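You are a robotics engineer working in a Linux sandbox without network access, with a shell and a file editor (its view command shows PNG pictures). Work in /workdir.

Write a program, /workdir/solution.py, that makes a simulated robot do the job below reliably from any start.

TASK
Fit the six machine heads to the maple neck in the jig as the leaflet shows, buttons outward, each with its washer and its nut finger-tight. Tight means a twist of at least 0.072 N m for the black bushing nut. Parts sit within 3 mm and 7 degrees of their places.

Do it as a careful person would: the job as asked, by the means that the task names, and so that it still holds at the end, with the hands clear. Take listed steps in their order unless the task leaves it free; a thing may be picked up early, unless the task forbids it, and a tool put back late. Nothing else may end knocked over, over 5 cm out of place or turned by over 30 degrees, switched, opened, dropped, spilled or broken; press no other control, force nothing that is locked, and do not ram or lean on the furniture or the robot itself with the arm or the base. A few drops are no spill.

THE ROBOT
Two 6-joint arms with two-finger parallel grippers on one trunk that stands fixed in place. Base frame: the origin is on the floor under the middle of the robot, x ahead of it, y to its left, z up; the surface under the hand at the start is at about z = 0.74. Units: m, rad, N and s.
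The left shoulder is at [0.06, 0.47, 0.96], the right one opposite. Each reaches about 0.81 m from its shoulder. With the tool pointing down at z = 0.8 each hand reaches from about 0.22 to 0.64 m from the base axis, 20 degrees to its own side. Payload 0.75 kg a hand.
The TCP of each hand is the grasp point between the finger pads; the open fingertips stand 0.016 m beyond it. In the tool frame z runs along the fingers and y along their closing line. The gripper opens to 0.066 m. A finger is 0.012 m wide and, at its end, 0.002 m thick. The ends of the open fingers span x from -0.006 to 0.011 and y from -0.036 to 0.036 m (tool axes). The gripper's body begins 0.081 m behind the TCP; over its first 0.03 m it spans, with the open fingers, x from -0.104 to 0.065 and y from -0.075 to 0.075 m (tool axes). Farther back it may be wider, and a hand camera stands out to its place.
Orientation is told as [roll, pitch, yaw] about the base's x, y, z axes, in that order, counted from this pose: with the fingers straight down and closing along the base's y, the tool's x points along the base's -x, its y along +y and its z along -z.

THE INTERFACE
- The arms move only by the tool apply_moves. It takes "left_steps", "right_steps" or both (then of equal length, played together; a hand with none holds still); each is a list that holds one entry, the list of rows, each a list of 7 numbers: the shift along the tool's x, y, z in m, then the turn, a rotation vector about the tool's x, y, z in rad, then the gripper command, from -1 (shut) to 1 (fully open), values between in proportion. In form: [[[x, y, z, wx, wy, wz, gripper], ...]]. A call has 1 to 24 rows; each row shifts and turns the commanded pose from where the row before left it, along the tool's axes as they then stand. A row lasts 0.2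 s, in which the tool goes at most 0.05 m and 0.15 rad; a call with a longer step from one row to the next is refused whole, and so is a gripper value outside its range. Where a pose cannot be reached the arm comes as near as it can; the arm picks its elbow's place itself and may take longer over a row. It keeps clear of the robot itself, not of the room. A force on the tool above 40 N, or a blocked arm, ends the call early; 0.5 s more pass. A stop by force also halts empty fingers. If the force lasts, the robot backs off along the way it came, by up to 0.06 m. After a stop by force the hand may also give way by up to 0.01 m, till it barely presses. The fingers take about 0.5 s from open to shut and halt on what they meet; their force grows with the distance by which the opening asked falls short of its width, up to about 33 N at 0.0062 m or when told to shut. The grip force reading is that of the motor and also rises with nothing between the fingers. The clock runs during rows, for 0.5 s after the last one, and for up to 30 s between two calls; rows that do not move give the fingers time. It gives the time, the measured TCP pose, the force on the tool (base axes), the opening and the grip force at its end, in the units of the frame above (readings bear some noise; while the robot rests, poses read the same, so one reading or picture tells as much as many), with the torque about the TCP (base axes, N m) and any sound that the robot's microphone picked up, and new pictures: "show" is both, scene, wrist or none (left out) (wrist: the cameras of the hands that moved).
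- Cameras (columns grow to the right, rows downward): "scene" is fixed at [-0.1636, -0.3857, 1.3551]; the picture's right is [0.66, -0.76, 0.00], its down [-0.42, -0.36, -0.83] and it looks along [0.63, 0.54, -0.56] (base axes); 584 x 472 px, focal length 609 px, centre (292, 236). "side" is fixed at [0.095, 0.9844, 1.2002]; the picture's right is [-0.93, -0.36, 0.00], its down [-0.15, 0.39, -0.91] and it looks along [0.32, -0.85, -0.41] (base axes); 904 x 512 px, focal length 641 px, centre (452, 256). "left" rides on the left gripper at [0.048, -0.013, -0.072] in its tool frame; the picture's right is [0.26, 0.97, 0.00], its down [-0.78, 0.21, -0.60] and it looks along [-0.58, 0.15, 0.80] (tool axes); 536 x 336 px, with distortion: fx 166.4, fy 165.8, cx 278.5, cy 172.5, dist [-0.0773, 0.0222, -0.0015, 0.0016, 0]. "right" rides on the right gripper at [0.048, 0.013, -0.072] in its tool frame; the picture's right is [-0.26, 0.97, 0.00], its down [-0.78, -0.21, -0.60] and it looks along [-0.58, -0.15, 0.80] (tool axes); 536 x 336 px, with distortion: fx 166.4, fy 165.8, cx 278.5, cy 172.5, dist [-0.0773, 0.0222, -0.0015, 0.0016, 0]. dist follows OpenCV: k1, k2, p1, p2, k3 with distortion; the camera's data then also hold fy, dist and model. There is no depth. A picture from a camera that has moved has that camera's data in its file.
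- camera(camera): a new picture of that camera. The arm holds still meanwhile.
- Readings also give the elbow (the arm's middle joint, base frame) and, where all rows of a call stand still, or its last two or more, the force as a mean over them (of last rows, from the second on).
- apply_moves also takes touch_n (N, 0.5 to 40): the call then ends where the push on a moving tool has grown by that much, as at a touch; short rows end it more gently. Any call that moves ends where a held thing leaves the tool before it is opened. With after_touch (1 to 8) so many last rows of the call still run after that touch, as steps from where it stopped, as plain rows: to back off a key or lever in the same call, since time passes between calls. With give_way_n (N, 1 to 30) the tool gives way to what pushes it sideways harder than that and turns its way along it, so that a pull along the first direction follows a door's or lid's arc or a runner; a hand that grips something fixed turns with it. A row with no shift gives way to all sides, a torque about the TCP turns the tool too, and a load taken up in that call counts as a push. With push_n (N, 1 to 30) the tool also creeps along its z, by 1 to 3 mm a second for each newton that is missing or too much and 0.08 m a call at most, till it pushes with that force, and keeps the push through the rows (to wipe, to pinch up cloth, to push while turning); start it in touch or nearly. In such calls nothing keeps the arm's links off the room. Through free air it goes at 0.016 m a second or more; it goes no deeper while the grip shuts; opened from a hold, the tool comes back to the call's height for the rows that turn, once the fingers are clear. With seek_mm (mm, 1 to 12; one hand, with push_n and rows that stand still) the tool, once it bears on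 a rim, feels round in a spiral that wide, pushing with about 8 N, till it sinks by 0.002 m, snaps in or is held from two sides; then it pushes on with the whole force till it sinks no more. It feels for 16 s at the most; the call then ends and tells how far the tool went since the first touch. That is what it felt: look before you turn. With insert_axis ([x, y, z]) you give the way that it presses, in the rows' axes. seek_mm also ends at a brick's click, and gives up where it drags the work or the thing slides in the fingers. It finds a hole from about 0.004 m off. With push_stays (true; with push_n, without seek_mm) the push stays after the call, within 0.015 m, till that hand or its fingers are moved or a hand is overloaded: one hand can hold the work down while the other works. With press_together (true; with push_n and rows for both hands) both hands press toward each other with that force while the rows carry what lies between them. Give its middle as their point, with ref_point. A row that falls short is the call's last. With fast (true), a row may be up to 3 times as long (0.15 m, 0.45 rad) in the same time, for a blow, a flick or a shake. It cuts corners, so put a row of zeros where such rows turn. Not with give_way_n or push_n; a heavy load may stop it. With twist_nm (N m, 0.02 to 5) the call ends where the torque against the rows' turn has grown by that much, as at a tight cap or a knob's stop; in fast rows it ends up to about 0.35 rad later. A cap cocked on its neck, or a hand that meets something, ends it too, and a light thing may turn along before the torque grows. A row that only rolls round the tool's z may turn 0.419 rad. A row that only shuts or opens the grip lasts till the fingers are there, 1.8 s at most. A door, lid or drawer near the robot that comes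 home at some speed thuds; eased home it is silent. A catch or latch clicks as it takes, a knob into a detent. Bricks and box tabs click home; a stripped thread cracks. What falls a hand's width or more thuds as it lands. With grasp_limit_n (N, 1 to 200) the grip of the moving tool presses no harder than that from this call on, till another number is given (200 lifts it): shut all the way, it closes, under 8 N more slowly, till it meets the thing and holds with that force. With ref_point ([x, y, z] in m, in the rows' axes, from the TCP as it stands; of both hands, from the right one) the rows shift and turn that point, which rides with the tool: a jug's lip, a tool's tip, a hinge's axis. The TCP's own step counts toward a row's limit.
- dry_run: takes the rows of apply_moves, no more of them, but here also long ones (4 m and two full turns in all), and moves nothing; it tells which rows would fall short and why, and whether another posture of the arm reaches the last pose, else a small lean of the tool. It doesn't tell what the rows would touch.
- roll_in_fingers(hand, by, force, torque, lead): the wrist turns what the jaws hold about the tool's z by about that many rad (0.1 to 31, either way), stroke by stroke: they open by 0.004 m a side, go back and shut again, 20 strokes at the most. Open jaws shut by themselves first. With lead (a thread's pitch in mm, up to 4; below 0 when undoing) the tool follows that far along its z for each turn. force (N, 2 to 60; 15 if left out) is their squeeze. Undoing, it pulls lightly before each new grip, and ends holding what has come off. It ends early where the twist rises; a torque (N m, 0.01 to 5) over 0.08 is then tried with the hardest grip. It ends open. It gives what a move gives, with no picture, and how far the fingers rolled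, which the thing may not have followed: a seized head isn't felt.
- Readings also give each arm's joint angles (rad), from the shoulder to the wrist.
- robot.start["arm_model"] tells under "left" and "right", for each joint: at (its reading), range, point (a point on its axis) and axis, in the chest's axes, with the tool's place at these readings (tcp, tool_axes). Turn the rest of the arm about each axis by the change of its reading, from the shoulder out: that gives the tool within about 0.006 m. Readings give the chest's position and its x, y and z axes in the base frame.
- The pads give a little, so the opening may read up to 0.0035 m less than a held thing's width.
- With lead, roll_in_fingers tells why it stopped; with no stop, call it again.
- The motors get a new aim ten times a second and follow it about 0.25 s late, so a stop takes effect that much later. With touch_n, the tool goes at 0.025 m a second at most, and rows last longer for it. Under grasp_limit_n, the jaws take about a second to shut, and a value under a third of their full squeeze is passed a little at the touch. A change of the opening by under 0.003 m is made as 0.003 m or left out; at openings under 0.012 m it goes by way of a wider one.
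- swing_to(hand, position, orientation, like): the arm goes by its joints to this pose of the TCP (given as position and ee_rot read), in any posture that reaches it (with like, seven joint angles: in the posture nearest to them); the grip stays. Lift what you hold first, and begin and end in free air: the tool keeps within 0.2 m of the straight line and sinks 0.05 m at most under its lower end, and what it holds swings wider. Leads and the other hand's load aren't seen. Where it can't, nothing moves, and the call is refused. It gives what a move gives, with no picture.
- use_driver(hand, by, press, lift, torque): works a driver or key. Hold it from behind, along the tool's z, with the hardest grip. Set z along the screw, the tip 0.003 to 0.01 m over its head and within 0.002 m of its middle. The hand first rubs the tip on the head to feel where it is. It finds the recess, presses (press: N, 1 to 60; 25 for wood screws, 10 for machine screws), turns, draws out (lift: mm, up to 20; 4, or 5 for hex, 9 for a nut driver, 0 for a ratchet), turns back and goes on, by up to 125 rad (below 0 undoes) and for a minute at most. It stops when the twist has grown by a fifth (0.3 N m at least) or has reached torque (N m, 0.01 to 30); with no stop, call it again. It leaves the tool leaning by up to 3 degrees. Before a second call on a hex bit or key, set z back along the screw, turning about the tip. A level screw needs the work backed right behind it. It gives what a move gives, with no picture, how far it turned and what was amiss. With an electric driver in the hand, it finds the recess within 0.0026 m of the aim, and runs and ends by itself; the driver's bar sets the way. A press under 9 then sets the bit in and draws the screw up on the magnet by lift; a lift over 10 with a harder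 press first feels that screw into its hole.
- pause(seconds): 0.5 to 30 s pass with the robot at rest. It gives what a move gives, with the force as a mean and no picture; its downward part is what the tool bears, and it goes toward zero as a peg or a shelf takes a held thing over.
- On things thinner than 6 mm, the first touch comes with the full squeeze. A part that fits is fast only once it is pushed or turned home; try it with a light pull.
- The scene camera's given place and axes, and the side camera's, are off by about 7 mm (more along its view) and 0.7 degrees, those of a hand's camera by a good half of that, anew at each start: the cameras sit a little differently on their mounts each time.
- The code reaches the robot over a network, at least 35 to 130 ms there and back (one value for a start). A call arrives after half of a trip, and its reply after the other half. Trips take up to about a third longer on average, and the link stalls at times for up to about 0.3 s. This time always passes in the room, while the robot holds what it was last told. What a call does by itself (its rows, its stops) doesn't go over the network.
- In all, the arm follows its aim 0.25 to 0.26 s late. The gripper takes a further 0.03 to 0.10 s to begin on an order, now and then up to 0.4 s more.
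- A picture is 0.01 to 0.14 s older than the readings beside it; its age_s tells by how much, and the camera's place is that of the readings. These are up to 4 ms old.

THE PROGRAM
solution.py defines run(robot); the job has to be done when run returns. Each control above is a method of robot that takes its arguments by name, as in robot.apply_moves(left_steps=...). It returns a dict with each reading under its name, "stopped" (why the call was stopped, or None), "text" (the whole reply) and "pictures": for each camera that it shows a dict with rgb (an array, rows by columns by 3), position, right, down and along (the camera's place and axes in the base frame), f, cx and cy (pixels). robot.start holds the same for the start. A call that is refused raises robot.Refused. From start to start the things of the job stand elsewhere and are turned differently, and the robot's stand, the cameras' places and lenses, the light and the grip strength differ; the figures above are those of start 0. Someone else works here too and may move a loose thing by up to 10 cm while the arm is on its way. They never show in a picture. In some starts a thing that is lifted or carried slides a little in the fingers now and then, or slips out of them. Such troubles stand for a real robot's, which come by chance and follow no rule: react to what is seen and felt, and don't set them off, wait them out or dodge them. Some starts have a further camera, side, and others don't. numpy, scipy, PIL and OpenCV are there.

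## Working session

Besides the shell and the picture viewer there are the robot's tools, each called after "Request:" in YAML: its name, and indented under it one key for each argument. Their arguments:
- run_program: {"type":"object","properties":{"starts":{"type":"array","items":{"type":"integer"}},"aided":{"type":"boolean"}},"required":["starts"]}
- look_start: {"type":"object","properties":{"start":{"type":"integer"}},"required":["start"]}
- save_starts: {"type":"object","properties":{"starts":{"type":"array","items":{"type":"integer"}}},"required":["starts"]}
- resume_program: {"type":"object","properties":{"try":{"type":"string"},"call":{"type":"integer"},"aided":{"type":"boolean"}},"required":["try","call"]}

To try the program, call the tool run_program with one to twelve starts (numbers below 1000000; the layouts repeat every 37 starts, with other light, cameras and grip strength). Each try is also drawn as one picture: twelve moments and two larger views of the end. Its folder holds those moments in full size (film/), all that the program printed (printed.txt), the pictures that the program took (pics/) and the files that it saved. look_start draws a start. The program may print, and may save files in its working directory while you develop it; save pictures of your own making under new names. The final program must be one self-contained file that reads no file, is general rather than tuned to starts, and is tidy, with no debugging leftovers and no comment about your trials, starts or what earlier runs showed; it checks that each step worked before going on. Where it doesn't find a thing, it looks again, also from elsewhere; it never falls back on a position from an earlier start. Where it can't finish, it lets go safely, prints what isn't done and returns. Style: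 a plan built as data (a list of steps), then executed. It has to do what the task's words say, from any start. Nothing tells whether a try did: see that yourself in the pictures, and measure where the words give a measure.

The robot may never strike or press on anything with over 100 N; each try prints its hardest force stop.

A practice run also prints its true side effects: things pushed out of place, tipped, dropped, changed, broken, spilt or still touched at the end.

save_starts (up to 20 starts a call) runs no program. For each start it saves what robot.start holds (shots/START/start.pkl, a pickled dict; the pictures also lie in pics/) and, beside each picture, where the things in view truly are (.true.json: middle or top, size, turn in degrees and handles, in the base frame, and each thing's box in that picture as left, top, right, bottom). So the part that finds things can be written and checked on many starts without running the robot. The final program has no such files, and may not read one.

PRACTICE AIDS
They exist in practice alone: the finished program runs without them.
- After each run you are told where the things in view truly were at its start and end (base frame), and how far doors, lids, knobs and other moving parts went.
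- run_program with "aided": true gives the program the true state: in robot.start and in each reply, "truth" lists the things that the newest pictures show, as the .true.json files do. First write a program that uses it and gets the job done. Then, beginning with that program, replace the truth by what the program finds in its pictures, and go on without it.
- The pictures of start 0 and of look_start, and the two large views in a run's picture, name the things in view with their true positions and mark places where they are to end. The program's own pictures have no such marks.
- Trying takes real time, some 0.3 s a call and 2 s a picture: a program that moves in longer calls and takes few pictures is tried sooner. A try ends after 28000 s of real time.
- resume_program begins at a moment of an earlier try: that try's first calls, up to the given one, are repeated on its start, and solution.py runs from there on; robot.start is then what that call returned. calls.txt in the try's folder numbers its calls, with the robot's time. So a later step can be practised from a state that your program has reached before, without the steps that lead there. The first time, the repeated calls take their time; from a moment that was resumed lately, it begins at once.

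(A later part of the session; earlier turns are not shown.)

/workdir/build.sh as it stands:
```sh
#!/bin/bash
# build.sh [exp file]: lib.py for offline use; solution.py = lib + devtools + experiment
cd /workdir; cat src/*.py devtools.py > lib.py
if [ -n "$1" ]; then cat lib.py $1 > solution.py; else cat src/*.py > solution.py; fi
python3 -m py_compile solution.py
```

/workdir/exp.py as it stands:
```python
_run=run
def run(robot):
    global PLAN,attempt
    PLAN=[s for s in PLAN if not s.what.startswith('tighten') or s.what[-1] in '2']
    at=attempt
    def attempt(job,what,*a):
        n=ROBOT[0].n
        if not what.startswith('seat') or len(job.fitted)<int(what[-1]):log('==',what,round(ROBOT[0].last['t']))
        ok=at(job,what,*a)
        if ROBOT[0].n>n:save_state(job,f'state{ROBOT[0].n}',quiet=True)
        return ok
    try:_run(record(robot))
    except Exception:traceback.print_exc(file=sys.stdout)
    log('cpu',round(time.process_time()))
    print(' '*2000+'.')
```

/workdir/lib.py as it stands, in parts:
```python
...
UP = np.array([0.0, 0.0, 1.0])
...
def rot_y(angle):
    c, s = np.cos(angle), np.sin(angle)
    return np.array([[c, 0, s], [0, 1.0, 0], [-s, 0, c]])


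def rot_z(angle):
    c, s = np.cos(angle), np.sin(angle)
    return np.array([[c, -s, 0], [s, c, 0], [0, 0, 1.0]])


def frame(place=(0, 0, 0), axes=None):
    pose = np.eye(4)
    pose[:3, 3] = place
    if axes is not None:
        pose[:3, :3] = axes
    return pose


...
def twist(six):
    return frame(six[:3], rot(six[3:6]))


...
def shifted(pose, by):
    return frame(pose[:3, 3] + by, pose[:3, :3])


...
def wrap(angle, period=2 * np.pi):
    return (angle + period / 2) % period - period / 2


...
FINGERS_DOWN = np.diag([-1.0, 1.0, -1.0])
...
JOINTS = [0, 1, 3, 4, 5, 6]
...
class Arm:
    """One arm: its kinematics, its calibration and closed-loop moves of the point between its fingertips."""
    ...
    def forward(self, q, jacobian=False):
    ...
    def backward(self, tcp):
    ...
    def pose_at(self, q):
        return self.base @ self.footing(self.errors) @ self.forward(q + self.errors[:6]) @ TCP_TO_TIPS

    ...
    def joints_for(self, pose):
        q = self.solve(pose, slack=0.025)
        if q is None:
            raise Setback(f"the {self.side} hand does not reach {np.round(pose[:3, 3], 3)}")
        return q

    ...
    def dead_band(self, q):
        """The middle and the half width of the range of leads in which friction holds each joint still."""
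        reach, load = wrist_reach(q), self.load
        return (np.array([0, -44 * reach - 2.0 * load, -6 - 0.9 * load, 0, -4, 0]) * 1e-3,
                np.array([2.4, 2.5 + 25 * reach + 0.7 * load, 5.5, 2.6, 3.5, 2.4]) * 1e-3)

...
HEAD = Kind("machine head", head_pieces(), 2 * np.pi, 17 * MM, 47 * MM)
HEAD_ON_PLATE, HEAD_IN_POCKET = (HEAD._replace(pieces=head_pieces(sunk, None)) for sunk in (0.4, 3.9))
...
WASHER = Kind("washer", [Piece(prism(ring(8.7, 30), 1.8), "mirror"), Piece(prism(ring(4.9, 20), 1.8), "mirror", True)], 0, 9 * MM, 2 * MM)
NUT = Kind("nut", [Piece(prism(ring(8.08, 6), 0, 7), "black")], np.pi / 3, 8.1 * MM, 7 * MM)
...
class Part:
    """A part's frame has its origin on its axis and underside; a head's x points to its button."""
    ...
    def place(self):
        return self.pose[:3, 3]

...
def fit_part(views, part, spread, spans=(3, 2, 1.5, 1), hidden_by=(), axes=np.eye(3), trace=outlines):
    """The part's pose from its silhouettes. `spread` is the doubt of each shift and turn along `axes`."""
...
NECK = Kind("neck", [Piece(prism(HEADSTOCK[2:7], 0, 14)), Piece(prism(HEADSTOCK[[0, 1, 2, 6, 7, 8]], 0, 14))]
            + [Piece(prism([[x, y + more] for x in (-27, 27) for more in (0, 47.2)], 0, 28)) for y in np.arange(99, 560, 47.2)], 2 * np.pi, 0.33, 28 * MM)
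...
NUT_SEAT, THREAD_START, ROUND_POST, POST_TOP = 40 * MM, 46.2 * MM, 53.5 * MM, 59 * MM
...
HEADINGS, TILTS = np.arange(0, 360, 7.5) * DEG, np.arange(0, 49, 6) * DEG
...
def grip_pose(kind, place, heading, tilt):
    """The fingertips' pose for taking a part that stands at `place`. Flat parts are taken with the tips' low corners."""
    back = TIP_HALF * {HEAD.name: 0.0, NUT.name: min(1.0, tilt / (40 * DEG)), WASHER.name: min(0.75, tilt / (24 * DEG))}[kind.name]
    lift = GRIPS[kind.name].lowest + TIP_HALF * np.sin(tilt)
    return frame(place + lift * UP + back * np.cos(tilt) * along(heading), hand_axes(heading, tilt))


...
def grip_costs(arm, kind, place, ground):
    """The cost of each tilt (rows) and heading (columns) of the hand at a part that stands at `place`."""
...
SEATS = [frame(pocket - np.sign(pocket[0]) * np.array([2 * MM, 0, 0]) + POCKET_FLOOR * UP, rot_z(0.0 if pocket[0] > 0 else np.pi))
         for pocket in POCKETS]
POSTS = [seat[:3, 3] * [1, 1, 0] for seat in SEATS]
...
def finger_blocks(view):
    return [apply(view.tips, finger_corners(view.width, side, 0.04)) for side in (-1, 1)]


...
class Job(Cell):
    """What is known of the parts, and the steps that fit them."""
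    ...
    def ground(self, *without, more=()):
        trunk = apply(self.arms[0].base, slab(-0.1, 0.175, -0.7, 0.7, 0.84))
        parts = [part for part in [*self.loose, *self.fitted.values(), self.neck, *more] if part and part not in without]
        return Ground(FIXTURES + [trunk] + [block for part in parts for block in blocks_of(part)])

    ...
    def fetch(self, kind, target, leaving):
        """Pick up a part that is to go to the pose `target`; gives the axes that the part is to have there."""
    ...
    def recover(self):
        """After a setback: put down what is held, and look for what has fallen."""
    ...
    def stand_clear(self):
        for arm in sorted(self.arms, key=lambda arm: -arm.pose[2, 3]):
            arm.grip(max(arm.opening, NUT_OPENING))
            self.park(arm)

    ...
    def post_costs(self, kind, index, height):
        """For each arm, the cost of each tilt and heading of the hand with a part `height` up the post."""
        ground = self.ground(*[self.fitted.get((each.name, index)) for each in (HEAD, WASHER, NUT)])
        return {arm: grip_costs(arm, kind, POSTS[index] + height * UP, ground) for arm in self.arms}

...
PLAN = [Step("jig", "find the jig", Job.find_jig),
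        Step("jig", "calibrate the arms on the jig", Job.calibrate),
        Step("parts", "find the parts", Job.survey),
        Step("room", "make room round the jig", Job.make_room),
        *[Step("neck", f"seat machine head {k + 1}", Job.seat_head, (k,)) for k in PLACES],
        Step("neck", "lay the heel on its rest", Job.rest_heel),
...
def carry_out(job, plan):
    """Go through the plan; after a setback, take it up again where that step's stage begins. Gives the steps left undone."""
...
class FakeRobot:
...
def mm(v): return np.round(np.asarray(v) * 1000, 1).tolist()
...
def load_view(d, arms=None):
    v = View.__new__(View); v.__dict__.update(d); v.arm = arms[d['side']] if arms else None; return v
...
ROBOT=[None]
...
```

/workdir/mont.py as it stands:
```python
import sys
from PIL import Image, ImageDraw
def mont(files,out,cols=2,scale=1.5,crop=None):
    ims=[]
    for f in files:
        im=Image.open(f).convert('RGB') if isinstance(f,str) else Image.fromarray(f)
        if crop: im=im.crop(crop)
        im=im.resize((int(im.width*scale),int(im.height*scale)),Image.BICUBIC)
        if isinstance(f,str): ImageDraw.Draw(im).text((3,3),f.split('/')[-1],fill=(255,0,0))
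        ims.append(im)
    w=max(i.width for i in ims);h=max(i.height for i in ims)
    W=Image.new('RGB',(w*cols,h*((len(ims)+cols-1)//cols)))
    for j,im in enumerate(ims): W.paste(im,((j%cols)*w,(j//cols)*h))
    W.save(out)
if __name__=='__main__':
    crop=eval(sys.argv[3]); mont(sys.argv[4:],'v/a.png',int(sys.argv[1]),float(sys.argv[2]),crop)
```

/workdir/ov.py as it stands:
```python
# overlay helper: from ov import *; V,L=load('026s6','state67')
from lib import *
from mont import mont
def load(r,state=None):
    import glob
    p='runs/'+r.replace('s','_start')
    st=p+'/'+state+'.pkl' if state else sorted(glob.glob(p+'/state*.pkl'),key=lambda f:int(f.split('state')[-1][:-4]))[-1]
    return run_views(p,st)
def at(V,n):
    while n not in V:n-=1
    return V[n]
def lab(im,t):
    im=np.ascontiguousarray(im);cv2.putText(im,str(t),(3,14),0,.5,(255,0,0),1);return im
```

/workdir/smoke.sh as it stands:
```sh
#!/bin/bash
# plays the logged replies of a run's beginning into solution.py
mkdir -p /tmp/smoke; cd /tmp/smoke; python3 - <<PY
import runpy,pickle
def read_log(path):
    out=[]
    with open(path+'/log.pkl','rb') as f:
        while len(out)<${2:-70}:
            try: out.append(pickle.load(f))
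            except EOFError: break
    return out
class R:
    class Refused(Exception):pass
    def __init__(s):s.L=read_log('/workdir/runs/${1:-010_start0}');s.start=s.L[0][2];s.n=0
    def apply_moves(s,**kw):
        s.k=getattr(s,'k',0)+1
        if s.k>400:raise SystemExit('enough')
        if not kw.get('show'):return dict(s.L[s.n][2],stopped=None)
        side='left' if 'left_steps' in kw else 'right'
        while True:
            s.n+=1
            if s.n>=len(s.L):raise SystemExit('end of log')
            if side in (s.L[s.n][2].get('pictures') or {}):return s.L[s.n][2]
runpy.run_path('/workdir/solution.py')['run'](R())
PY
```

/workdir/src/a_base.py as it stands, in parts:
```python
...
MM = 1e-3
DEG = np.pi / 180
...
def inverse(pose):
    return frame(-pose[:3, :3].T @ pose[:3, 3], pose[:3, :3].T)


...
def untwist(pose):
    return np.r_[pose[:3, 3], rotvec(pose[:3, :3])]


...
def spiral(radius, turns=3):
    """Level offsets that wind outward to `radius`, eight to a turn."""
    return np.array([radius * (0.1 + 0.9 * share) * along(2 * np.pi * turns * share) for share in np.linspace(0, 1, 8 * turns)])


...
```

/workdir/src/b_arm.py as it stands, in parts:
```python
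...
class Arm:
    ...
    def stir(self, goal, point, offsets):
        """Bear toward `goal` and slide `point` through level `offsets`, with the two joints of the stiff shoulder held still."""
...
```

```bash
cd /workdir; cat > fake.py <<'EOF'
"""control-flow smoke test with an ideal robot and ideal perception"""
import lib
from lib import *
from scipy.spatial.transform import Rotation
S=pickle.load(open('shots/0/start.pkl','rb'))
class Fake:
    class Refused(Exception):pass
    def __init__(s):
        s.start=S;s.arms={k:Arm(FakeRobot(S),k) for k in('left','right')};s.cmd={k:a.forward(a.q+a.lead) for k,a in s.arms.items()};s.last=dict(S);s.t=0;s.n=0;s.pics=0;s.want=.013
    def apply_moves(s,show=None,grasp_limit_n=None,**kw):
        r=dict(s.last);r['stopped']=None;r['pictures']={};s.n+=1
        for k,a in s.arms.items():
            rows=kw.get(k+'_steps')
            if rows:
                assert 1<=len(rows[0])<=24;before=s.cmd[k][2,3]
                for row in rows[0]:
                    assert np.linalg.norm(row[:3])<=.05 and np.linalg.norm(row[3:6])<=.15 and -1<=row[6]<=1,row
                    s.cmd[k]=s.cmd[k]@twist(np.array(row[:6]))
                f=sys._getframe(4)
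                if f.f_code.co_name=='start_nut' and 'low' in f.f_locals: s.cmd[k]=shifted(s.cmd[k],[0,0,min(0,before-s.cmd[k][2,3])])
                s.t+=.2*len(rows[0])+.6
                aim=a.backward(s.cmd[k]);aim=a.q+wrap(aim-a.q);J=s.job.arms[k=='right'];d,f=J.dead_band(a.q);q=np.clip(a.q,aim-d-f,aim-d+f)
                g=sys._getframe()
                while g:
                    if g.f_code.co_name=='touch_down':
                        p=J.pose_at(q);z=g.f_locals['goal'][2,3]
                        if p[2,3]<z:q=J.joints_for(shifted(p,(z-p[2,3])*UP))
                    g=g.f_back
                a.q=q;T=a.forward(a.q)
                r[k+'_position']=T[:3,3].tolist();r[k+'_ee_rot']=Rotation.from_matrix(T[:3,:3]@FINGERS_DOWN).as_euler('xyz').tolist()
                q=np.zeros(7);q[JOINTS]=a.q;r[k+'_joint angles']=q.tolist();w=(row[6]+1)/2*.066
                r[k+'_gripper_width']=w if w>0 else s.width()
                if show:r['pictures'][k]=S['pictures'][k];s.pics+=1
        s.last=r;return r
    def width(s):
        f=sys._getframe()
        while f:
            n=f.f_code.co_name
            if n=='pick_up':s.want=f.f_locals['grip'].width
            if n=='grasp_neck':s.want=.045
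            if n=='tighten_nut':
                L=f.f_locals;return .0132+.001*(L['nut'].place[2]<.0403 and 'end' in L and L['here']>L['start'])
            f=f.f_back
        return s.want
def fake_job(jig,neck,parts):
    R=Fake();lib.ROBOT[0]=R;j=R.job=Job(R)
    for a in j.arms:a.base=frame([-jig[0],-jig[1],-.74])
    lib.fit_part=lambda views,part,*a,**k:Part(part.kind,part.pose,1.0,part.floor)
    lib.seek=lambda view,part,*a,**k:(1.,part.pose)
    lib.fit_plate=lambda *a,**k:None
    lib.fit_neck=lambda v,pose,s:Part(NECK,pose,1.)
    lib.spot_neck=lambda *a:(1.,neck if j.neck is None else frame(j.neck.place*[1,1,0],rot_z(j.neck.yaw)))
    lib.find_parts=lambda *a:list(j.loose or parts)
    return R,j
def drive(R,j,plan,extra=None):
    at=lib.attempt
    def attempt(job,what,*a):
        print('==',what,R.n,round(R.t),R.pics,round(time.process_time()))
        if extra:extra(what)
        return at(job,what,*a)
    lib.attempt=attempt
    try:print('UNDONE',[s.what for s in carry_out(j,plan)])
    finally:lib.attempt=at
    j.stand_clear();print('== end',R.n,round(R.t),R.pics)
if __name__=='__main__':
    d=pickle.load(open('runs/010_start0/surveyed.pkl','rb'));K={k.name:k for k in(HEAD,WASHER,NUT)}
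    parts=[Part(K[k],p) for k,p in d['loose']]
    W=[p for p in parts if p.kind is WASHER];W[0].pose=frame([-.165,-.05,.008]);W[0].floor=.008;W[1].pose=frame([-.156,.05,.005],rot_y(.6))
    R,j=fake_job((.463,-.045),frame([.128,-.014,0]),parts)
    def extra(what):
        if what=='fit washer 6':
            j.fetch(NUT,frame(POSTS[0]+NUT_SEAT*UP),j.post_costs(NUT,0,NUT_SEAT));j.recover()
    drive(R,j,PLAN[2:],extra)
EOF
./build.sh exp.py && time python3 fake.py > v/fake.txt 2>&1; grep -c . v/fake.txt; grep -v '^\[' v/fake.txt | head -80; ./smoke.sh 2>&1 | tail -15
```

```text
386
== find the parts 0 0 0 1
== make room round the jig 12 50 9 1
== seat machine head 1 12 50 9 3
== seat machine head 2 34 102 14 4
== seat machine head 3 54 144 19 4
== seat machine head 4 76 197 24 5
== seat machine head 5 117 286 32 7
== seat machine head 6 139 341 37 8
== lay the heel on its rest 163 399 42 8
== lower the neck over the posts 183 445 45 8
== align the neck 216 493 56 9
== fit washer 1 223 516 59 9
== fit washer 2 241 545 63 10
== fit washer 3 259 573 67 11
== fit washer 4 276 600 71 12
== fit washer 5 293 627 75 12
== fit washer 6 312 659 79 13
== start nut 1 365 753 89 16
== tighten nut 1 385 787 92 17
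== start nut 2 500 1028 93 18
== tighten nut 2 518 1061 96 19
== start nut 3 621 1299 97 19
== tighten nut 3 644 1343 100 20
== start nut 4 841 1645 101 21
== tighten nut 4 862 1684 104 21
== start nut 5 961 1919 105 22
== tighten nut 5 983 1962 108 22
== start nut 6 1082 2199 109 23
start nut 6: no nut is found within reach
== recover 1082 2199 109 24
== start nut 6 1082 2199 109 24
== tighten nut 6 1113 2281 121 25
UNDONE []
== end 1236 2540 122
[0] == find the jig 0
[2] == calibrate the arms on the jig 9
[27] == find the parts 155
[39] neck 0.88 [128.4, -14.4, -0.0, -3.7, -1.0, -5.9] 0.99
[39] survey [0, 0, 0] [('nut', [62.5, 4.3, 0.5], np.float64(0.81), '')]
[39] == make room round the jig 221
[39] == seat machine head 1 221
[39] carry machine head 1.0 left 18 248 78 [-94.4, 240.9, 0.5] [22.0, 42.0, 12.0]
end of log
real	0m25.921s
user	0m25.097s
sys	0m0.271s
```

```bash
cd /workdir; cat > t38.py <<'EOF'
from fake import *
d=pickle.load(open('runs/010_start0/surveyed.pkl','rb'));K={k.name:k for k in(HEAD,WASHER,NUT)}
parts=[Part(K[k],p) for k,p in d['loose']]
for jig in [(.463,-.045),(.56,0.0)]:
  R,j=fake_job(jig,frame([.128,-.014,0]),parts)
  for arm in j.arms:
    for idx in (0,5):
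      seat=SEATS[idx];costs=grip_costs(arm,HEAD,seat[:3,3],j.ground());i,k=np.unravel_index(costs.argmin(),costs.shape)
      if costs.min()==np.inf:continue
      goal=grip_pose(HEAD,seat[:3,3],HEADINGS[k],TILTS[i]);held=inverse(goal)@seat
      got=[];arm.q=arm.joints_for(goal)
      arm.follow=lambda path,**k:got.extend(path)
      off=spiral(2*MM);arm.stir(goal,seat[:3,3],off)
      D=np.array([untwist(inverse(seat)@arm.pose_at(q)@held) for q in got]);P=np.array([(arm.pose_at(q)@held)[:3,3]-seat[:3,3] for q in got])
      print(jig,arm.side,idx,round(TILTS[i]/DEG),'err',mm(np.abs(P-off).max(0)),'rot',np.round(np.abs(D[:,3:]).max(0)/DEG,2),'dq',mm(np.abs(np.array(got)-arm.q).max(0)))
      del arm.follow
EOF
python3 t38.py; cat t28.py | head -40; cat t30.py
```

```text
(0.463, -0.045) left 0 36 err [0.0, 0.0, 0.0] rot [0.6 0.6 0. ] dq [0.0, 0.0, 5.5, 12.9, 18.0, 5.4]
(0.463, -0.045) left 5 12 err [0.0, 0.0, 0.0] rot [0.5 0.5 0. ] dq [0.0, 0.0, 1.3, 8.8, 10.2, 3.0]
(0.463, -0.045) right 0 0 err [0.0, 0.0, 0.0] rot [0.5 0.5 0. ] dq [0.0, 0.0, 0.1, 8.6, 7.5, 2.4]
(0.463, -0.045) right 5 6 err [0.0, 0.0, 0.0] rot [0.5 0.5 0. ] dq [0.0, 0.0, 0.5, 8.7, 8.1, 2.0]
(0.56, 0.0) left 0 42 err [0.0, 0.0, 0.0] rot [0.7 0.7 0. ] dq [0.0, 0.0, 6.6, 13.4, 20.1, 5.2]
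(0.56, 0.0) left 5 18 err [0.0, 0.0, 0.0] rot [0.5 0.5 0. ] dq [0.0, 0.0, 2.0, 8.9, 11.4, 2.6]
(0.56, 0.0) right 0 30 err [0.0, 0.0, 0.0] rot [0.6 0.6 0. ] dq [0.0, 0.0, 3.9, 12.6, 14.3, 5.2]
(0.56, 0.0) right 5 36 err [0.0, 0.0, 0.0] rot [0.6 0.7 0. ] dq [0.0, 0.0, 5.0, 13.9, 16.5, 5.8]
from ov import *
import lib
def tones(k):
    def f(self):
        colours=self.rgb+np.float32(12);r,g,b=np.moveaxis(colours,-1,0)
        return {"black": r+k*np.maximum(0,r-1.12*b), "white": b, "steel": b/r, "maple": (r+g)/2, "mirror": colours}
    return property(f)
slips={(17,88),(17,215),(25,94),(12,203)}
res={}
for s in (1,2,6,7,9,10,12,17,20,25,32,36):
    D=pickle.load(open(f'v/d_026s{s}.pkl','rb'));prev=None
    for i,d in enumerate(D):
        if d[0]=='inspect' and 'head' in d[2] and D[i-1][0]=='hover' and (i<2 or True):
            v=load_view(d[3]);held=d[4];fingers=[apply(v.tips,finger_corners(v.width,side,0.04)) for side in (-1,1)];row=[]
            for k in (0,2):
                View.tones=tones(k)
                p=fit_part([v],Part(HEAD,v.tips@held),np.r_[1*MM,0.1*MM,0.3*MM,0.02,0.03,0.05],(2,1.5,1),axes=v.tips[:3,:3],hidden_by=fingers)
                row.append((p.quality,(inverse(v.tips)@p.pose-held)[0,3]*1e3))
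            res.setdefault(s,[]).append(f"{d[1]}{'!'*((s,d[1]) in slips)}:{row[0][0]:.2f}/{row[1][0]:.2f}({row[0][1]:.1f}/{row[1][1]:.1f})")
    print(s,' '.join(res[s]))
from lib import *
from mont import mont
import lib
def setup(r,i):
    S=pickle.load(open(f'v/sv_{r}.pkl','rb'));R=FakeRobot(S['start']);job=load_state(R,S['state']);job.loose=[]
    arms={a.side:a for a in job.arms}
    views=[load_view(d,arms) for d in pickle.load(open(S['views'][i],'rb'))]
    return S,job,views
RS='026s1 026s2 026s6 026s7 026s9 026s10 026s12 026s17 026s20 026s25 026s32 026s36'.split()
def one(r):
    S=pickle.load(open(f'v/sv_{r}.pkl','rb'));res=[];ims=[];out=[]
    for i in range(len(S['views'])):
        S,job,views=setup(r,i);t0=time.time();res.append((job.loose_in(views,BENCH_Y,i>0),views,time.time()-t0))
    T=[(next(k for k in(HEAD,WASHER,NUT) if k.name.split()[-1] in n),c,y,t) for n,c,y,t in S['T']]
    d=[min((c-p.place for p in res[-1][0] if p.kind is k),key=np.linalg.norm)*[1,1,0] for k,c,_,_ in T if k is not HEAD];d=np.median(d,0);T=[(k,c-d,y,t) for k,c,y,t in T]
    def near(k,c,p):return p.kind is k and apart((apply(p.pose,[.012,0,0]) if k is HEAD else p.place),c)<(.014 if k is HEAD else .008)
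    for parts,_,_ in res:
        for p in parts:
            if p.kind is NUT and not any(near(k,c,p) for k,c,_,_ in T):T.append((NUT,p.place,None,0))
    for i,(parts,views,dt) in enumerate(res):
        missed=[t for t in T if not any(near(t[0],t[1],p) for p in parts)];false=[p for p in parts if not any(near(k,c,p) for k,c,_,_ in T)]
        out.append(f"{r} {i} n={len(views)} {dt:.0f}s nuts={sum(t[0] is NUT for t in T)} minq={[round(float(min(p.quality for p in parts if p.kind is k)),2) for k in(HEAD,WASHER,NUT)]} missed={[(k.name[-4:],mm(c),t) for k,c,y,t in missed]} lean={[(mm(p.place),mm(p.pose[:3,2]),round(p.quality,2)) for p in parts if p.leans]} false={[(p.kind.name[-4:],mm(p.place),round(p.quality,2)) for p in false]}")
        for k,c,y,t in missed:
            gv=good_views(views,c*[1,1,0])
            H=[round(float(s),2) for v in views for s,kk,sp in hints(v,BENCH_X,BENCH_Y[np.abs(BENCH_Y-c[1])<.08],i>0) if kk is k and apart(sp,c)<(.03 if k is HEAD else .01)]
            p=(leaning_washer(good_views(views,c,6),c*[1,1,0]) if t>10 else identify(gv,k,c*[1,1,0])) if gv and k is not HEAD else None
            out.append(f"    {k.name} views={len(gv)} hints={H} q={p and round(p.quality,2)}")
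            if i==0 or 1:
                for v in (gv+gv+gv)[:3] if gv else []:
                    im=draw(v,[p] if p else [],centre=c,half=24,scale=4);cv2.putText(im,f'{r} {i} {k.name[-4:]}',(3,14),0,.45,(255,0,0),1);ims.append(im)
    return out,ims
if __name__=='__main__':
    from multiprocessing import Pool
    ims=[]
    with Pool(2) as P:
        for out,im in P.imap(one,sys.argv[1:] or RS):print('\n'.join(out));ims+=im
    if ims:mont(ims[:63],'v/a.png',9,.9)
```

```bash
cd /workdir; cat > t39.py <<'EOF'
from ov import *
slips={(17,88),(17,215),(25,94),(12,203)}
for s in (1,2,6,7,9,10,12,17,20,25,32,36):
    D=pickle.load(open(f'v/d_026s{s}.pkl','rb'));res=[]
    for i,d in enumerate(D):
        if d[0]=='inspect' and 'head' in d[2] and D[i-1][0]=='hover':
            v=load_view(d[3]);held=d[4]
            p=fit_part([v], Part(HEAD_ON_PLATE, v.tips @ held), np.r_[[0.4 * MM] * 3, [0.01] * 3], (2, 1.5, 1), hidden_by=finger_blocks(v))
            res.append(f"{d[1]}{'!'*((s,d[1]) in slips)}:{p.quality:.2f}")
    print(s,' '.join(res))
EOF
python3 t39.py; nproc; time python3 t30.py 2>&1 | cut -c1-250
```

```text
1 83:0.86 104:0.69 129:0.60 157:0.90 178:0.82 201:0.75
2 52:0.89 79:0.41 98:0.39 133:0.65 167:0.77 191:0.76 214:0.76
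6 76:0.69 109:0.21 141:0.38
7 51:0.85 69:0.81 91:0.80 110:0.68
9 70:0.90 95:0.65 151:0.62 211:0.83
10 55:0.57 75:0.39 115:0.55 152:0.86 178:0.77 204:0.93 230:0.81 262:0.83
12 76:0.73 95:0.52 122:1.00 139:0.40 163:0.91 186:0.97 203!:0.11 249:0.77 271:0.68
17 50:0.94 68:0.97 88!:0.00 118:0.67 144:0.90 162:0.39 190:0.62 215!:0.42
20 79:0.46 107:0.34 135:0.50 161:0.69 187:0.35 227:0.74 246:0.69 262:0.73 281:0.90 299:0.75 328:0.73
25 66:0.73 94!:0.00 144:0.64 174:0.92 203:0.78 236:0.76 277:0.34 316:0.80
32 50:0.62 79:0.00 107:0.42 130:0.71 165:0.00 201:0.75 223:0.79
36 77:0.73 97:0.70 125:0.89 153:0.67 181:0.70 218:0.84
2
026s1 0 n=25 20s nuts=6 minq=[0.92, 1.0, 1.0] missed=[] lean=[] false=[]
026s1 1 n=34 36s nuts=6 minq=[0.96, 1.0, 1.0] missed=[] lean=[] false=[]
026s1 2 n=43 47s nuts=6 minq=[0.96, 1.0, 1.0] missed=[] lean=[] false=[]
026s2 0 n=25 21s nuts=6 minq=[0.92, 1.0, 0.99] missed=[] lean=[] false=[]
026s6 0 n=25 20s nuts=6 minq=[0.95, 0.96, 0.97] missed=[] lean=[([-164.8, 184.2, 5.9], [-432.6, 467.2, 771.1], np.float64(0.96))] false=[]
026s6 1 n=34 37s nuts=6 minq=[0.96, 0.77, 0.93] missed=[] lean=[([-164.9, 184.2, 5.8], [-438.9, 465.3, 768.7], np.float64(0.94)), ([160.8, 55.9, 4.8], [-183.2, 705.7, 684.4], np.float64(0.77))] false=[('sher', [160.8, 55.9, 4.8], np.float64(0.77))]
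026s6 2 n=43 51s nuts=6 minq=[0.96, 0.77, 0.93] missed=[] lean=[([-165.2, 183.9, 4.8], [-473.7, 448.6, 757.9], np.float64(0.92)), ([160.8, 55.9, 4.8], [-183.2, 705.7, 684.4], np.float64(0.77))] false=[('sher', [160.8, 55.9, 4.8], np.float64(0.77))]
026s7 0 n=25 19s nuts=6 minq=[0.97, 1.0, 1.0] missed=[('head', [-170.7, 469.8, 23.3], 0)] lean=[] false=[('head', [-221.5, 458.1, -0.1], np.float64(0.97))]
    machine head views=1 hints=[0.41] q=None
026s9 0 n=25 17s nuts=6 minq=[0.93, 0.85, 1.0] missed=[('head', [-179.0, 307.1, 24.0], 0)] lean=[] false=[]
    machine head views=1 hints=[0.45] q=None
026s9 1 n=34 36s nuts=6 minq=[0.97, 0.98, 1.0] missed=[] lean=[] false=[]
026s10 0 n=25 18s nuts=6 minq=[0.92, 1.0, 1.0] missed=[] lean=[] false=[]
026s12 0 n=25 23s nuts=6 minq=[0.96, 0.97, 0.98] missed=[] lean=[] false=[]
026s12 1 n=34 40s nuts=6 minq=[0.99, 1.0, 0.98] missed=[] lean=[] false=[]
026s12 2 n=43 45s nuts=6 minq=[0.99, 1.0, 0.98] missed=[] lean=[] false=[]
026s17 0 n=25 23s nuts=6 minq=[0.94, 0.98, 0.98] missed=[] lean=[] false=[]
026s20 0 n=25 17s nuts=6 minq=[0.96, 1.0, 1.0] missed=[('sher', [-173.1, -100.3, 4.6], 32)] lean=[] false=[]
    washer views=3 hints=[] q=0.51
026s20 1 n=34 37s nuts=6 minq=[0.97, 0.81, 1.0] missed=[] lean=[([-173.2, -100.3, 3.1], [-408.9, 20.9, 912.3], np.float64(0.81))] false=[]
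026s20 2 n=43 45s nuts=6 minq=[0.98, 0.82, 1.0] missed=[] lean=[([-172.6, -100.3, 4.3], [-382.8, 3.6, 923.8], np.float64(0.82))] false=[]
026s25 0 n=25 16s nuts=6 minq=[0.94, 0.99, 0.99] missed=[] lean=[] false=[]
026s25 1 n=34 35s nuts=6 minq=[0.97, 1.0, 1.0] missed=[] lean=[] false=[]
026s32 0 n=25 19s nuts=6 minq=[0.94, 1.0, 0.99] missed=[] lean=[] false=[]
026s36 0 n=25 17s nuts=6 minq=[0.93, 1.0, 0.98] missed=[('nut', [-198.2, -147.3, -0.3], 0)] lean=[] false=[]
    nut views=0 hints=[] q=None
026s36 1 n=34 34s nuts=6 minq=[0.96, 0.98, 0.98] missed=[('nut', [-198.2, -147.3, -0.3], 0)] lean=[] false=[]
    nut views=0 hints=[] q=None
026s36 2 n=43 39s nuts=6 minq=[0.97, 1.0, 0.98] missed=[] lean=[] false=[]
real	6m37.931s
user	11m24.443s
sys	0m22.417s
```

```bash
cd /workdir; sed -i "s/s.what\[-1\] in '2'/s.what[-1] in '26'/" exp.py; ./build.sh exp.py && ./smoke.sh | tail -3; cp -r src src_bak4
```

```text
[39] == make room round the jig 221
[39] == seat machine head 1 221
[39] carry machine head 1.0 left 18 248 78 [-94.4, 240.9, 0.5] [22.0, 42.0, 12.0]
end of log
```

Request:
run_program:
  starts: [3,4,7,11,12,17,20,22,23,25,27,31]
  aided: true

```text
start 3: the program ran to its end; ended at 2474 s after 587 calls; force stops 0; side effects: none; picture: runs/027_start3/film.png
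truly, at the start (base frame, m): maple guitar neck middle [0.575, 0.27, 0.753], turned -91.0 degrees; black machine head middle [0.346, 0.545, 0.763], turned 55.0 degrees; steel washer middle [0.34, 0.199, 0.741], turned 124.0 degrees; black machine head middle [0.37, 0.408, 0.763], turned -167.0 degrees; steel washer middle [0.291, 0.174, 0.741], turned 77.0 degrees; black machine head middle [0.279, 0.451, 0.763], turned -26.0 degrees; steel washer middle [0.298, 0.095, 0.749], turned 93.0 degrees; black machine head middle [0.299, 0.27, 0.763], turned 19.0 degrees; steel washer middle [0.268, -0.022, 0.741], turned 88.0 degrees; black machine head middle [0.375, 0.316, 0.763], turned 25.0 degrees; steel washer middle [0.436, -0.167, 0.741], turned 51.0 degrees; black machine head middle [0.364, 0.126, 0.763], turned 173.0 degrees; steel washer middle [0.299, -0.114, 0.749], turned 92.0 degrees; black bushing nut middle [0.373, -0.13, 0.743], turned 127.0 degrees; black bushing nut middle [0.369, 0.052, 0.743], turned 99.0 degrees; black bushing nut middle [0.379, -0.035, 0.743], turned 18.0 degrees
truly, at the end (base frame, m): maple guitar neck middle [0.575, 0.27, 0.753], turned -91.0 degrees; black machine head middle [0.304, -0.005, 0.752], turned 6.0 degrees; steel washer middle [0.34, 0.199, 0.741], turned 124.0 degrees; black machine head middle [0.365, -0.019, 0.752], turned -156.0 degrees; steel washer middle [0.291, 0.174, 0.741], turned 77.0 degrees; black machine head middle [0.331, -0.055, 0.767], turned 170.0 degrees; steel washer middle [0.298, 0.095, 0.749], turned 93.0 degrees; black machine head middle [0.424, -0.004, 0.775], turned 91.0 degrees; steel washer middle [0.268, -0.022, 0.741], turned 88.0 degrees; black machine head middle [0.5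, -0.044, 0.775], turned -90.0 degrees; steel washer middle [0.436, -0.167, 0.741], turned 51.0 degrees; black machine head middle [0.5, -0.003, 0.775], turned -92.0 degrees; steel washer middle [0.299, -0.114, 0.749], turned 92.0 degrees; black bushing nut middle [0.373, -0.13, 0.743], turned 127.0 degrees; black bushing nut middle [0.369, 0.052, 0.743], turned 99.0 degrees; black bushing nut middle [0.379, -0.035, 0.743], turned 18.0 degrees
4.2, -68.4, 7.9], np.float64(1.0), '')]
seat machine head 4: no machine head is found within reach
[584] == recover 2438
[584] == stand clear 2438
Not done: seat machine head 4, seat machine head 5, seat machine head 6, lay the heel on its rest, lower the neck over the posts, align the neck, fit washer 1, fit washer 2, fit washer 3, fit washer 4, fit washer 5, fit washer 6, start nut 1, start nut 2, tighten nut 2, start nut 3, start nut 4, start nut 5, start nut 6, tighten nut 6
[587] cpu 860
                                                                                                                                                                                                                                                                                                                                                                                                                                                                                                                                                                                                                                                                                                                                                                                                                                                                                                                                                                                                                                                                                                                                                                                                                                                                                                                                                                                                                                                                                                              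                                                                                                                                                                                                                                                                                                                                                                                                                                                                                                                                                                  .

start 4: the program ran to its end; ended at 2008 s after 1022 calls; force stops 0; side effects: none; picture: runs/027_start4/film.png
truly, at the start (base frame, m): maple guitar neck middle [0.635, 0.08, 0.753], turned -90.0 degrees; black machine head middle [0.388, 0.453, 0.763], turned 25.0 degrees; steel washer middle [0.437, 0.11, 0.741], turned 88.0 degrees; black machine head middle [0.396, 0.151, 0.763], turned 82.0 degrees; steel washer middle [0.348, 0.017, 0.749], turned 90.0 degrees; black machine head middle [0.366, 0.341, 0.763], turned -159.0 degrees; steel washer middle [0.333, -0.031, 0.741], turned 91.0 degrees; black machine head middle [0.42, 0.05, 0.763], turned -26.0 degrees; steel washer middle [0.438, -0.023, 0.741], turned 87.0 degrees; black machine head middle [0.427, -0.086, 0.763], turned 175.0 degrees; steel washer middle [0.335, -0.113, 0.741], turned 90.0 degrees; black machine head middle [0.366, 0.267, 0.763], turned 168.0 degrees; steel washer middle [0.367, -0.184, 0.741], turned 93.0 degrees; black bushing nut middle [0.404, -0.032, 0.743], turned 174.0 degrees; black bushing nut middle [0.308, 0.162, 0.743], turned -164.0 degrees; black bushing nut middle [0.409, -0.237, 0.743], turned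 167.0 degrees
truly, at the end (base frame, m): maple guitar neck middle [0.511, 0.145, 0.778], turned -90.0 degrees; black machine head middle [0.474, -0.052, 0.776], turned 87.0 degrees; steel washer middle [0.49, -0.137, 0.78], turned 109.0 degrees; black machine head middle [0.55, -0.136, 0.775], turned -90.0 degrees; steel washer middle [0.534, -0.136, 0.78], turned 123.0 degrees; black machine head middle [0.474, -0.136, 0.775], turned 88.0 degrees; steel washer middle [0.49, -0.094, 0.78], turned -85.0 degrees; black machine head middle [0.55, -0.052, 0.775], turned -90.0 degrees; steel washer middle [0.534, -0.053, 0.78], turned 159.0 degrees; black machine head middle [0.55, -0.095, 0.776], turned -91.0 degrees; steel washer middle [0.49, -0.053, 0.78], turned -176.0 degrees; black machine head middle [0.474, -0.094, 0.775], turned 89.0 degrees; steel washer middle [0.533, -0.095, 0.78], turned 77.0 degrees; black bushing nut middle [0.534, -0.052, 0.79], turned 89.0 degrees; black bushing nut middle [0.49, -0.095, 0.79], turned -142.0 degrees; black bushing nut middle [0.534, -0.095, 0.784], turned -167.0 degrees
0.1] [0.4, -0.6, -0.3] [13.3] [13.3, 13.3, 13.3, 13.7] 0.24 
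[1001]   6.12 0 15 [0.1, -2.4, -4.0] [0.6, -0.3, 0.1] [0.1, 0.7, 0.3] [14.1] [14.4, 14.8] 0.18 
[1014]   6.16 15 67 [-0.5, 1.8, 2.8] [0.9, 0.3, 1.0] [1.2, 0.6, 0.9] [14.8] [13.7, 13.3, 13.7, 14.4] 0.22 
[1017]   on post nut [0.1, -0.2, 39.9] -7 0.54 ([-17.4, 7.8, 50.7], -142.0, 0)
[1017]   on post nut [-0.4, -0.5, 43.1] 12 0.46 ([-17.4, 7.8, 50.7], -142.0, 0)
[1017] == stand clear 1999
All six machine heads are fitted.
[1022] cpu 65
                                                                                                                                                                                                                                                                                                                                                                                                                                                                                                                                                                                                                                                                                                                                                                                                                                                                                                                                                                                                                                                                                                                                                                                                                                                                                                                                                                                                                                                                                                                                                                                                                                                                                                                                                                                                                                                                                                                                                                                                                                           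                                     .

start 7: the program ran to its end; ended at 649 s after 135 calls; force stops 0; side effects: none; picture: runs/027_start7/film.png
truly, at the start (base frame, m): maple guitar neck middle [0.734, 0.256, 0.753], turned -89.0 degrees; black machine head middle [0.565, 0.598, 0.763], turned -127.0 degrees; steel washer middle [0.531, 0.184, 0.741], turned 79.0 degrees; black machine head middle [0.486, 0.253, 0.763], turned -166.0 degrees; steel washer middle [0.49, 0.006, 0.741], turned 89.0 degrees; black machine head middle [0.506, 0.347, 0.763], turned -26.0 degrees; steel washer middle [0.486, 0.118, 0.741], turned 111.0 degrees; black machine head middle [0.423, 0.254, 0.763], turned -79.0 degrees; steel washer middle [0.488, -0.068, 0.741], turned 95.0 degrees; black machine head middle [0.441, 0.425, 0.763], turned 102.0 degrees; steel washer middle [0.43, -0.046, 0.741], turned 88.0 degrees; black machine head middle [0.5, 0.457, 0.763], turned -8.0 degrees; steel washer middle [0.49, -0.186, 0.741], turned 60.0 degrees; black bushing nut middle [0.516, -0.028, 0.743], turned 179.0 degrees; black bushing nut middle [0.452, 0.184, 0.743], turned -155.0 degrees; black bushing nut middle [0.531, 0.121, 0.743], turned -150.0 degrees
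truly, at the end (base frame, m): maple guitar neck middle [0.734, 0.256, 0.753], turned -89.0 degrees; black machine head middle [0.565, 0.598, 0.763], turned -127.0 degrees; steel washer middle [0.531, 0.184, 0.741], turned 79.0 degrees; black machine head middle [0.486, 0.253, 0.763], turned -166.0 degrees; steel washer middle [0.49, 0.006, 0.741], turned 89.0 degrees; black machine head middle [0.506, 0.347, 0.763], turned -26.0 degrees; steel washer middle [0.486, 0.118, 0.741], turned 111.0 degrees; black machine head middle [0.423, 0.254, 0.763], turned -79.0 degrees; steel washer middle [0.488, -0.068, 0.741], turned 95.0 degrees; black machine head middle [0.441, 0.425, 0.763], turned 102.0 degrees; steel washer middle [0.43, -0.046, 0.741], turned 88.0 degrees; black machine head middle [0.5, 0.457, 0.763], turned -8.0 degrees; steel washer middle [0.49, -0.186, 0.741], turned 60.0 degrees; black bushing nut middle [0.516, -0.028, 0.743], turned 179.0 degrees; black bushing nut middle [0.452, 0.184, 0.743], turned -155.0 degrees; black bushing nut middle [0.531, 0.121, 0.743], turned -150.0 degrees
no machine head is found within reach
[132] == recover 626
[132] == stand clear 626
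Not done: seat machine head 1, seat machine head 2, seat machine head 3, seat machine head 4, seat machine head 5, seat machine head 6, lay the heel on its rest, lower the neck over the posts, align the neck, fit washer 1, fit washer 2, fit washer 3, fit washer 4, fit washer 5, fit washer 6, start nut 1, start nut 2, tighten nut 2, start nut 3, start nut 4, start nut 5, start nut 6, tighten nut 6
[135] cpu 143
                                                                                                                                                                                                                                                                                                                                                                                                                                                                                                                                                                                                                                                                                                                                                                                                                                                                                                                                                                                                                                                                                                                                                                                                                                                                                                                                                                                                                                                                                                                                                                                                                                                                                                                                                                                                                                                                                                                                                                                                                                                                  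              .

start 11: the program ran to its end; ended at 2538 s after 1135 calls; force stops 8, the hardest at 45 N; side effects: none; picture: runs/027_start11/film.png
truly, at the start (base frame, m): maple guitar neck middle [0.655, 0.177, 0.753], turned -89.0 degrees; black machine head middle [0.365, 0.586, 0.763], turned 80.0 degrees; steel washer middle [0.334, 0.181, 0.741], turned 109.0 degrees; black machine head middle [0.422, 0.353, 0.763], turned -1.0 degrees; steel washer middle [0.347, 0.104, 0.749], turned 88.0 degrees; black machine head middle [0.405, 0.104, 0.763], turned 27.0 degrees; steel washer middle [0.347, 0.047, 0.749], turned 85.0 degrees; black machine head middle [0.401, 0.263, 0.763], turned -103.0 degrees; steel washer middle [0.335, -0.025, 0.741], turned 89.0 degrees; black machine head middle [0.347, 0.329, 0.763], turned 88.0 degrees; steel washer middle [0.44, -0.14, 0.741], turned 102.0 degrees; black machine head middle [0.396, 0.002, 0.763], turned -163.0 degrees; steel washer middle [0.402, -0.107, 0.741], turned 90.0 degrees; black bushing nut middle [0.586, 0.308, 0.743], turned -21.0 degrees; black bushing nut middle [0.396, 0.176, 0.743], turned 96.0 degrees; black bushing nut middle [0.406, -0.07, 0.743], turned 81.0 degrees
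truly, at the end (base frame, m): maple guitar neck middle [0.522, 0.241, 0.771], turned -105.0 degrees; black machine head middle [0.437, 0.037, 0.749], turned -98.0 degrees; steel washer middle [0.493, 0.045, 0.784], turned 164.0 degrees; black machine head middle [0.484, -0.047, 0.781], turned -131.0 degrees; steel washer middle [0.439, 0.076, 0.741], turned 144.0 degrees; black machine head middle [0.497, 0.0, 0.784], turned -107.0 degrees; steel washer middle [0.43, -0.025, 0.778], turned -87.0 degrees; black machine head middle [0.431, -0.029, 0.75], turned -40.0 degrees; steel washer middle [0.417, 0.035, 0.741], turned -88.0 degrees; black machine head middle [0.416, -0.02, 0.767], turned 68.0 degrees; steel washer middle [0.481, 0.005, 0.785], turned 22.0 degrees; black machine head middle [0.501, 0.058, 0.776], turned -28.0 degrees; steel washer middle [0.471, -0.037, 0.787], turned 85.0 degrees; black bushing nut middle [0.492, 0.045, 0.79], turned 80.0 degrees; black bushing nut middle [0.429, -0.025, 0.783], turned 79.0 degrees; black bushing nut middle [0.47, -0.037, 0.794], turned -16.0 degrees
3]   touch [-5.5, 9.8, 24.2] [ 2.3 -9.9 -5.7]
[1124]   touch [-5.7, 9.7, 23.9] [  2.6 -11.4  -4.8]
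[1124]   near [0.2, -1.3, 3.0] 0.57
[1125]   gripped 0.0 [-4.7, -2.6, 2.6]
[1131] looked round [-111.8, 11.2, 6.0] [0, 0, 2] [('sher', [-72.9, 120.5, -0.7], np.float64(1.0), ''), ('sher', [-94.8, 80.0, -0.8], np.float64(1.0), '')]
start nut 4: the fingers missed the nut
[1131] == recover 2524
[1131] == stand clear 2524
Not done: start nut 4, start nut 5, start nut 6, tighten nut 6
[1135] cpu 283
                                                                                                                                                                                                                                                                                                                                                                                                                                                                                                                                                                                                                                                                                                                                                                                                                                                                                                                                                                                                                                                                                                                                                                                                                                                                                                                                                                                                                                                                                                                                                                                                                                                                                                                                                                                                                                                                                                                                                                                                                                                                                .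

start 12: the program ran to its end; ended at 2201 s after 1077 calls; force stops 0; side effects: none; picture: runs/027_start12/film.png
truly, at the start (base frame, m): maple guitar neck middle [0.637, 0.219, 0.753], turned -86.0 degrees; black machine head middle [0.388, 0.482, 0.763], turned -94.0 degrees; steel washer middle [0.323, 0.146, 0.741], turned 82.0 degrees; black machine head middle [0.405, 0.29, 0.763], turned -25.0 degrees; steel washer middle [0.345, 0.101, 0.741], turned 96.0 degrees; black machine head middle [0.431, 0.148, 0.763], turned 159.0 degrees; steel washer middle [0.346, -0.041, 0.749], turned 91.0 degrees; black machine head middle [0.437, 0.216, 0.763], turned -58.0 degrees; steel washer middle [0.418, -0.123, 0.741], turned 93.0 degrees; black machine head middle [0.402, 0.063, 0.763], turned -162.0 degrees; steel washer middle [0.428, -0.163, 0.741], turned 118.0 degrees; black machine head middle [0.362, 0.379, 0.763], turned 37.0 degrees; steel washer middle [0.464, -0.241, 0.741], turned 119.0 degrees; black bushing nut middle [0.395, -0.054, 0.743], turned 23.0 degrees; black bushing nut middle [0.338, -0.236, 0.743], turned -1.0 degrees; black bushing nut middle [0.352, 0.294, 0.743], turned 173.0 degrees
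truly, at the end (base frame, m): maple guitar neck middle [0.511, 0.145, 0.778], turned -90.0 degrees; black machine head middle [0.474, -0.094, 0.775], turned 88.0 degrees; steel washer middle [0.49, -0.095, 0.78], turned 83.0 degrees; black machine head middle [0.55, -0.137, 0.775], turned -91.0 degrees; steel washer middle [0.49, -0.053, 0.78], turned 45.0 degrees; black machine head middle [0.474, -0.052, 0.776], turned 87.0 degrees; steel washer middle [0.49, -0.137, 0.78], turned 97.0 degrees; black machine head middle [0.55, -0.096, 0.776], turned -93.0 degrees; steel washer middle [0.533, -0.053, 0.78], turned 98.0 degrees; black machine head middle [0.55, -0.053, 0.775], turned -92.0 degrees; steel washer middle [0.533, -0.095, 0.78], turned 98.0 degrees; black machine head middle [0.474, -0.137, 0.775], turned 90.0 degrees; steel washer middle [0.533, -0.137, 0.78], turned 127.0 degrees; black bushing nut middle [0.534, -0.137, 0.79], turned -37.0 degrees; black bushing nut middle [0.49, -0.136, 0.79], turned -36.0 degrees; black bushing nut middle [0.49, -0.053, 0.784], turned 35.0 degrees
 0.0, -0.2] [0.7, -0.1, -0.5] [13.3] [13.3] 0.01 
[1050]   5.48 0 120 [1.9, -1.9, -3.2] [0.5, 0.1, 0.5] [1.1, 0.3, 0.9] [13.2] [13.2, 13.2, 13.2, 13.2] 0.02 
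[1069]   5.82 0 112 [2.3, -2.3, -3.4] [0.2, 1.1, 0.5] [2.7, -0.2, 1.1] [13.2] [13.2, 13.3, 13.7, 14.1] 0.26 
[1072]   on post nut [-0.1, 0.4, 40.1] 9 0.68 ([-22.0, 48.3, 43.5], 35.0, 0)
[1072]   on post nut [-0.4, -0.2, 44.5] 26 0.38 ([-22.0, 48.3, 43.5], 35.0, 0)
[1072] == stand clear 2192
All six machine heads are fitted.
[1077] cpu 95
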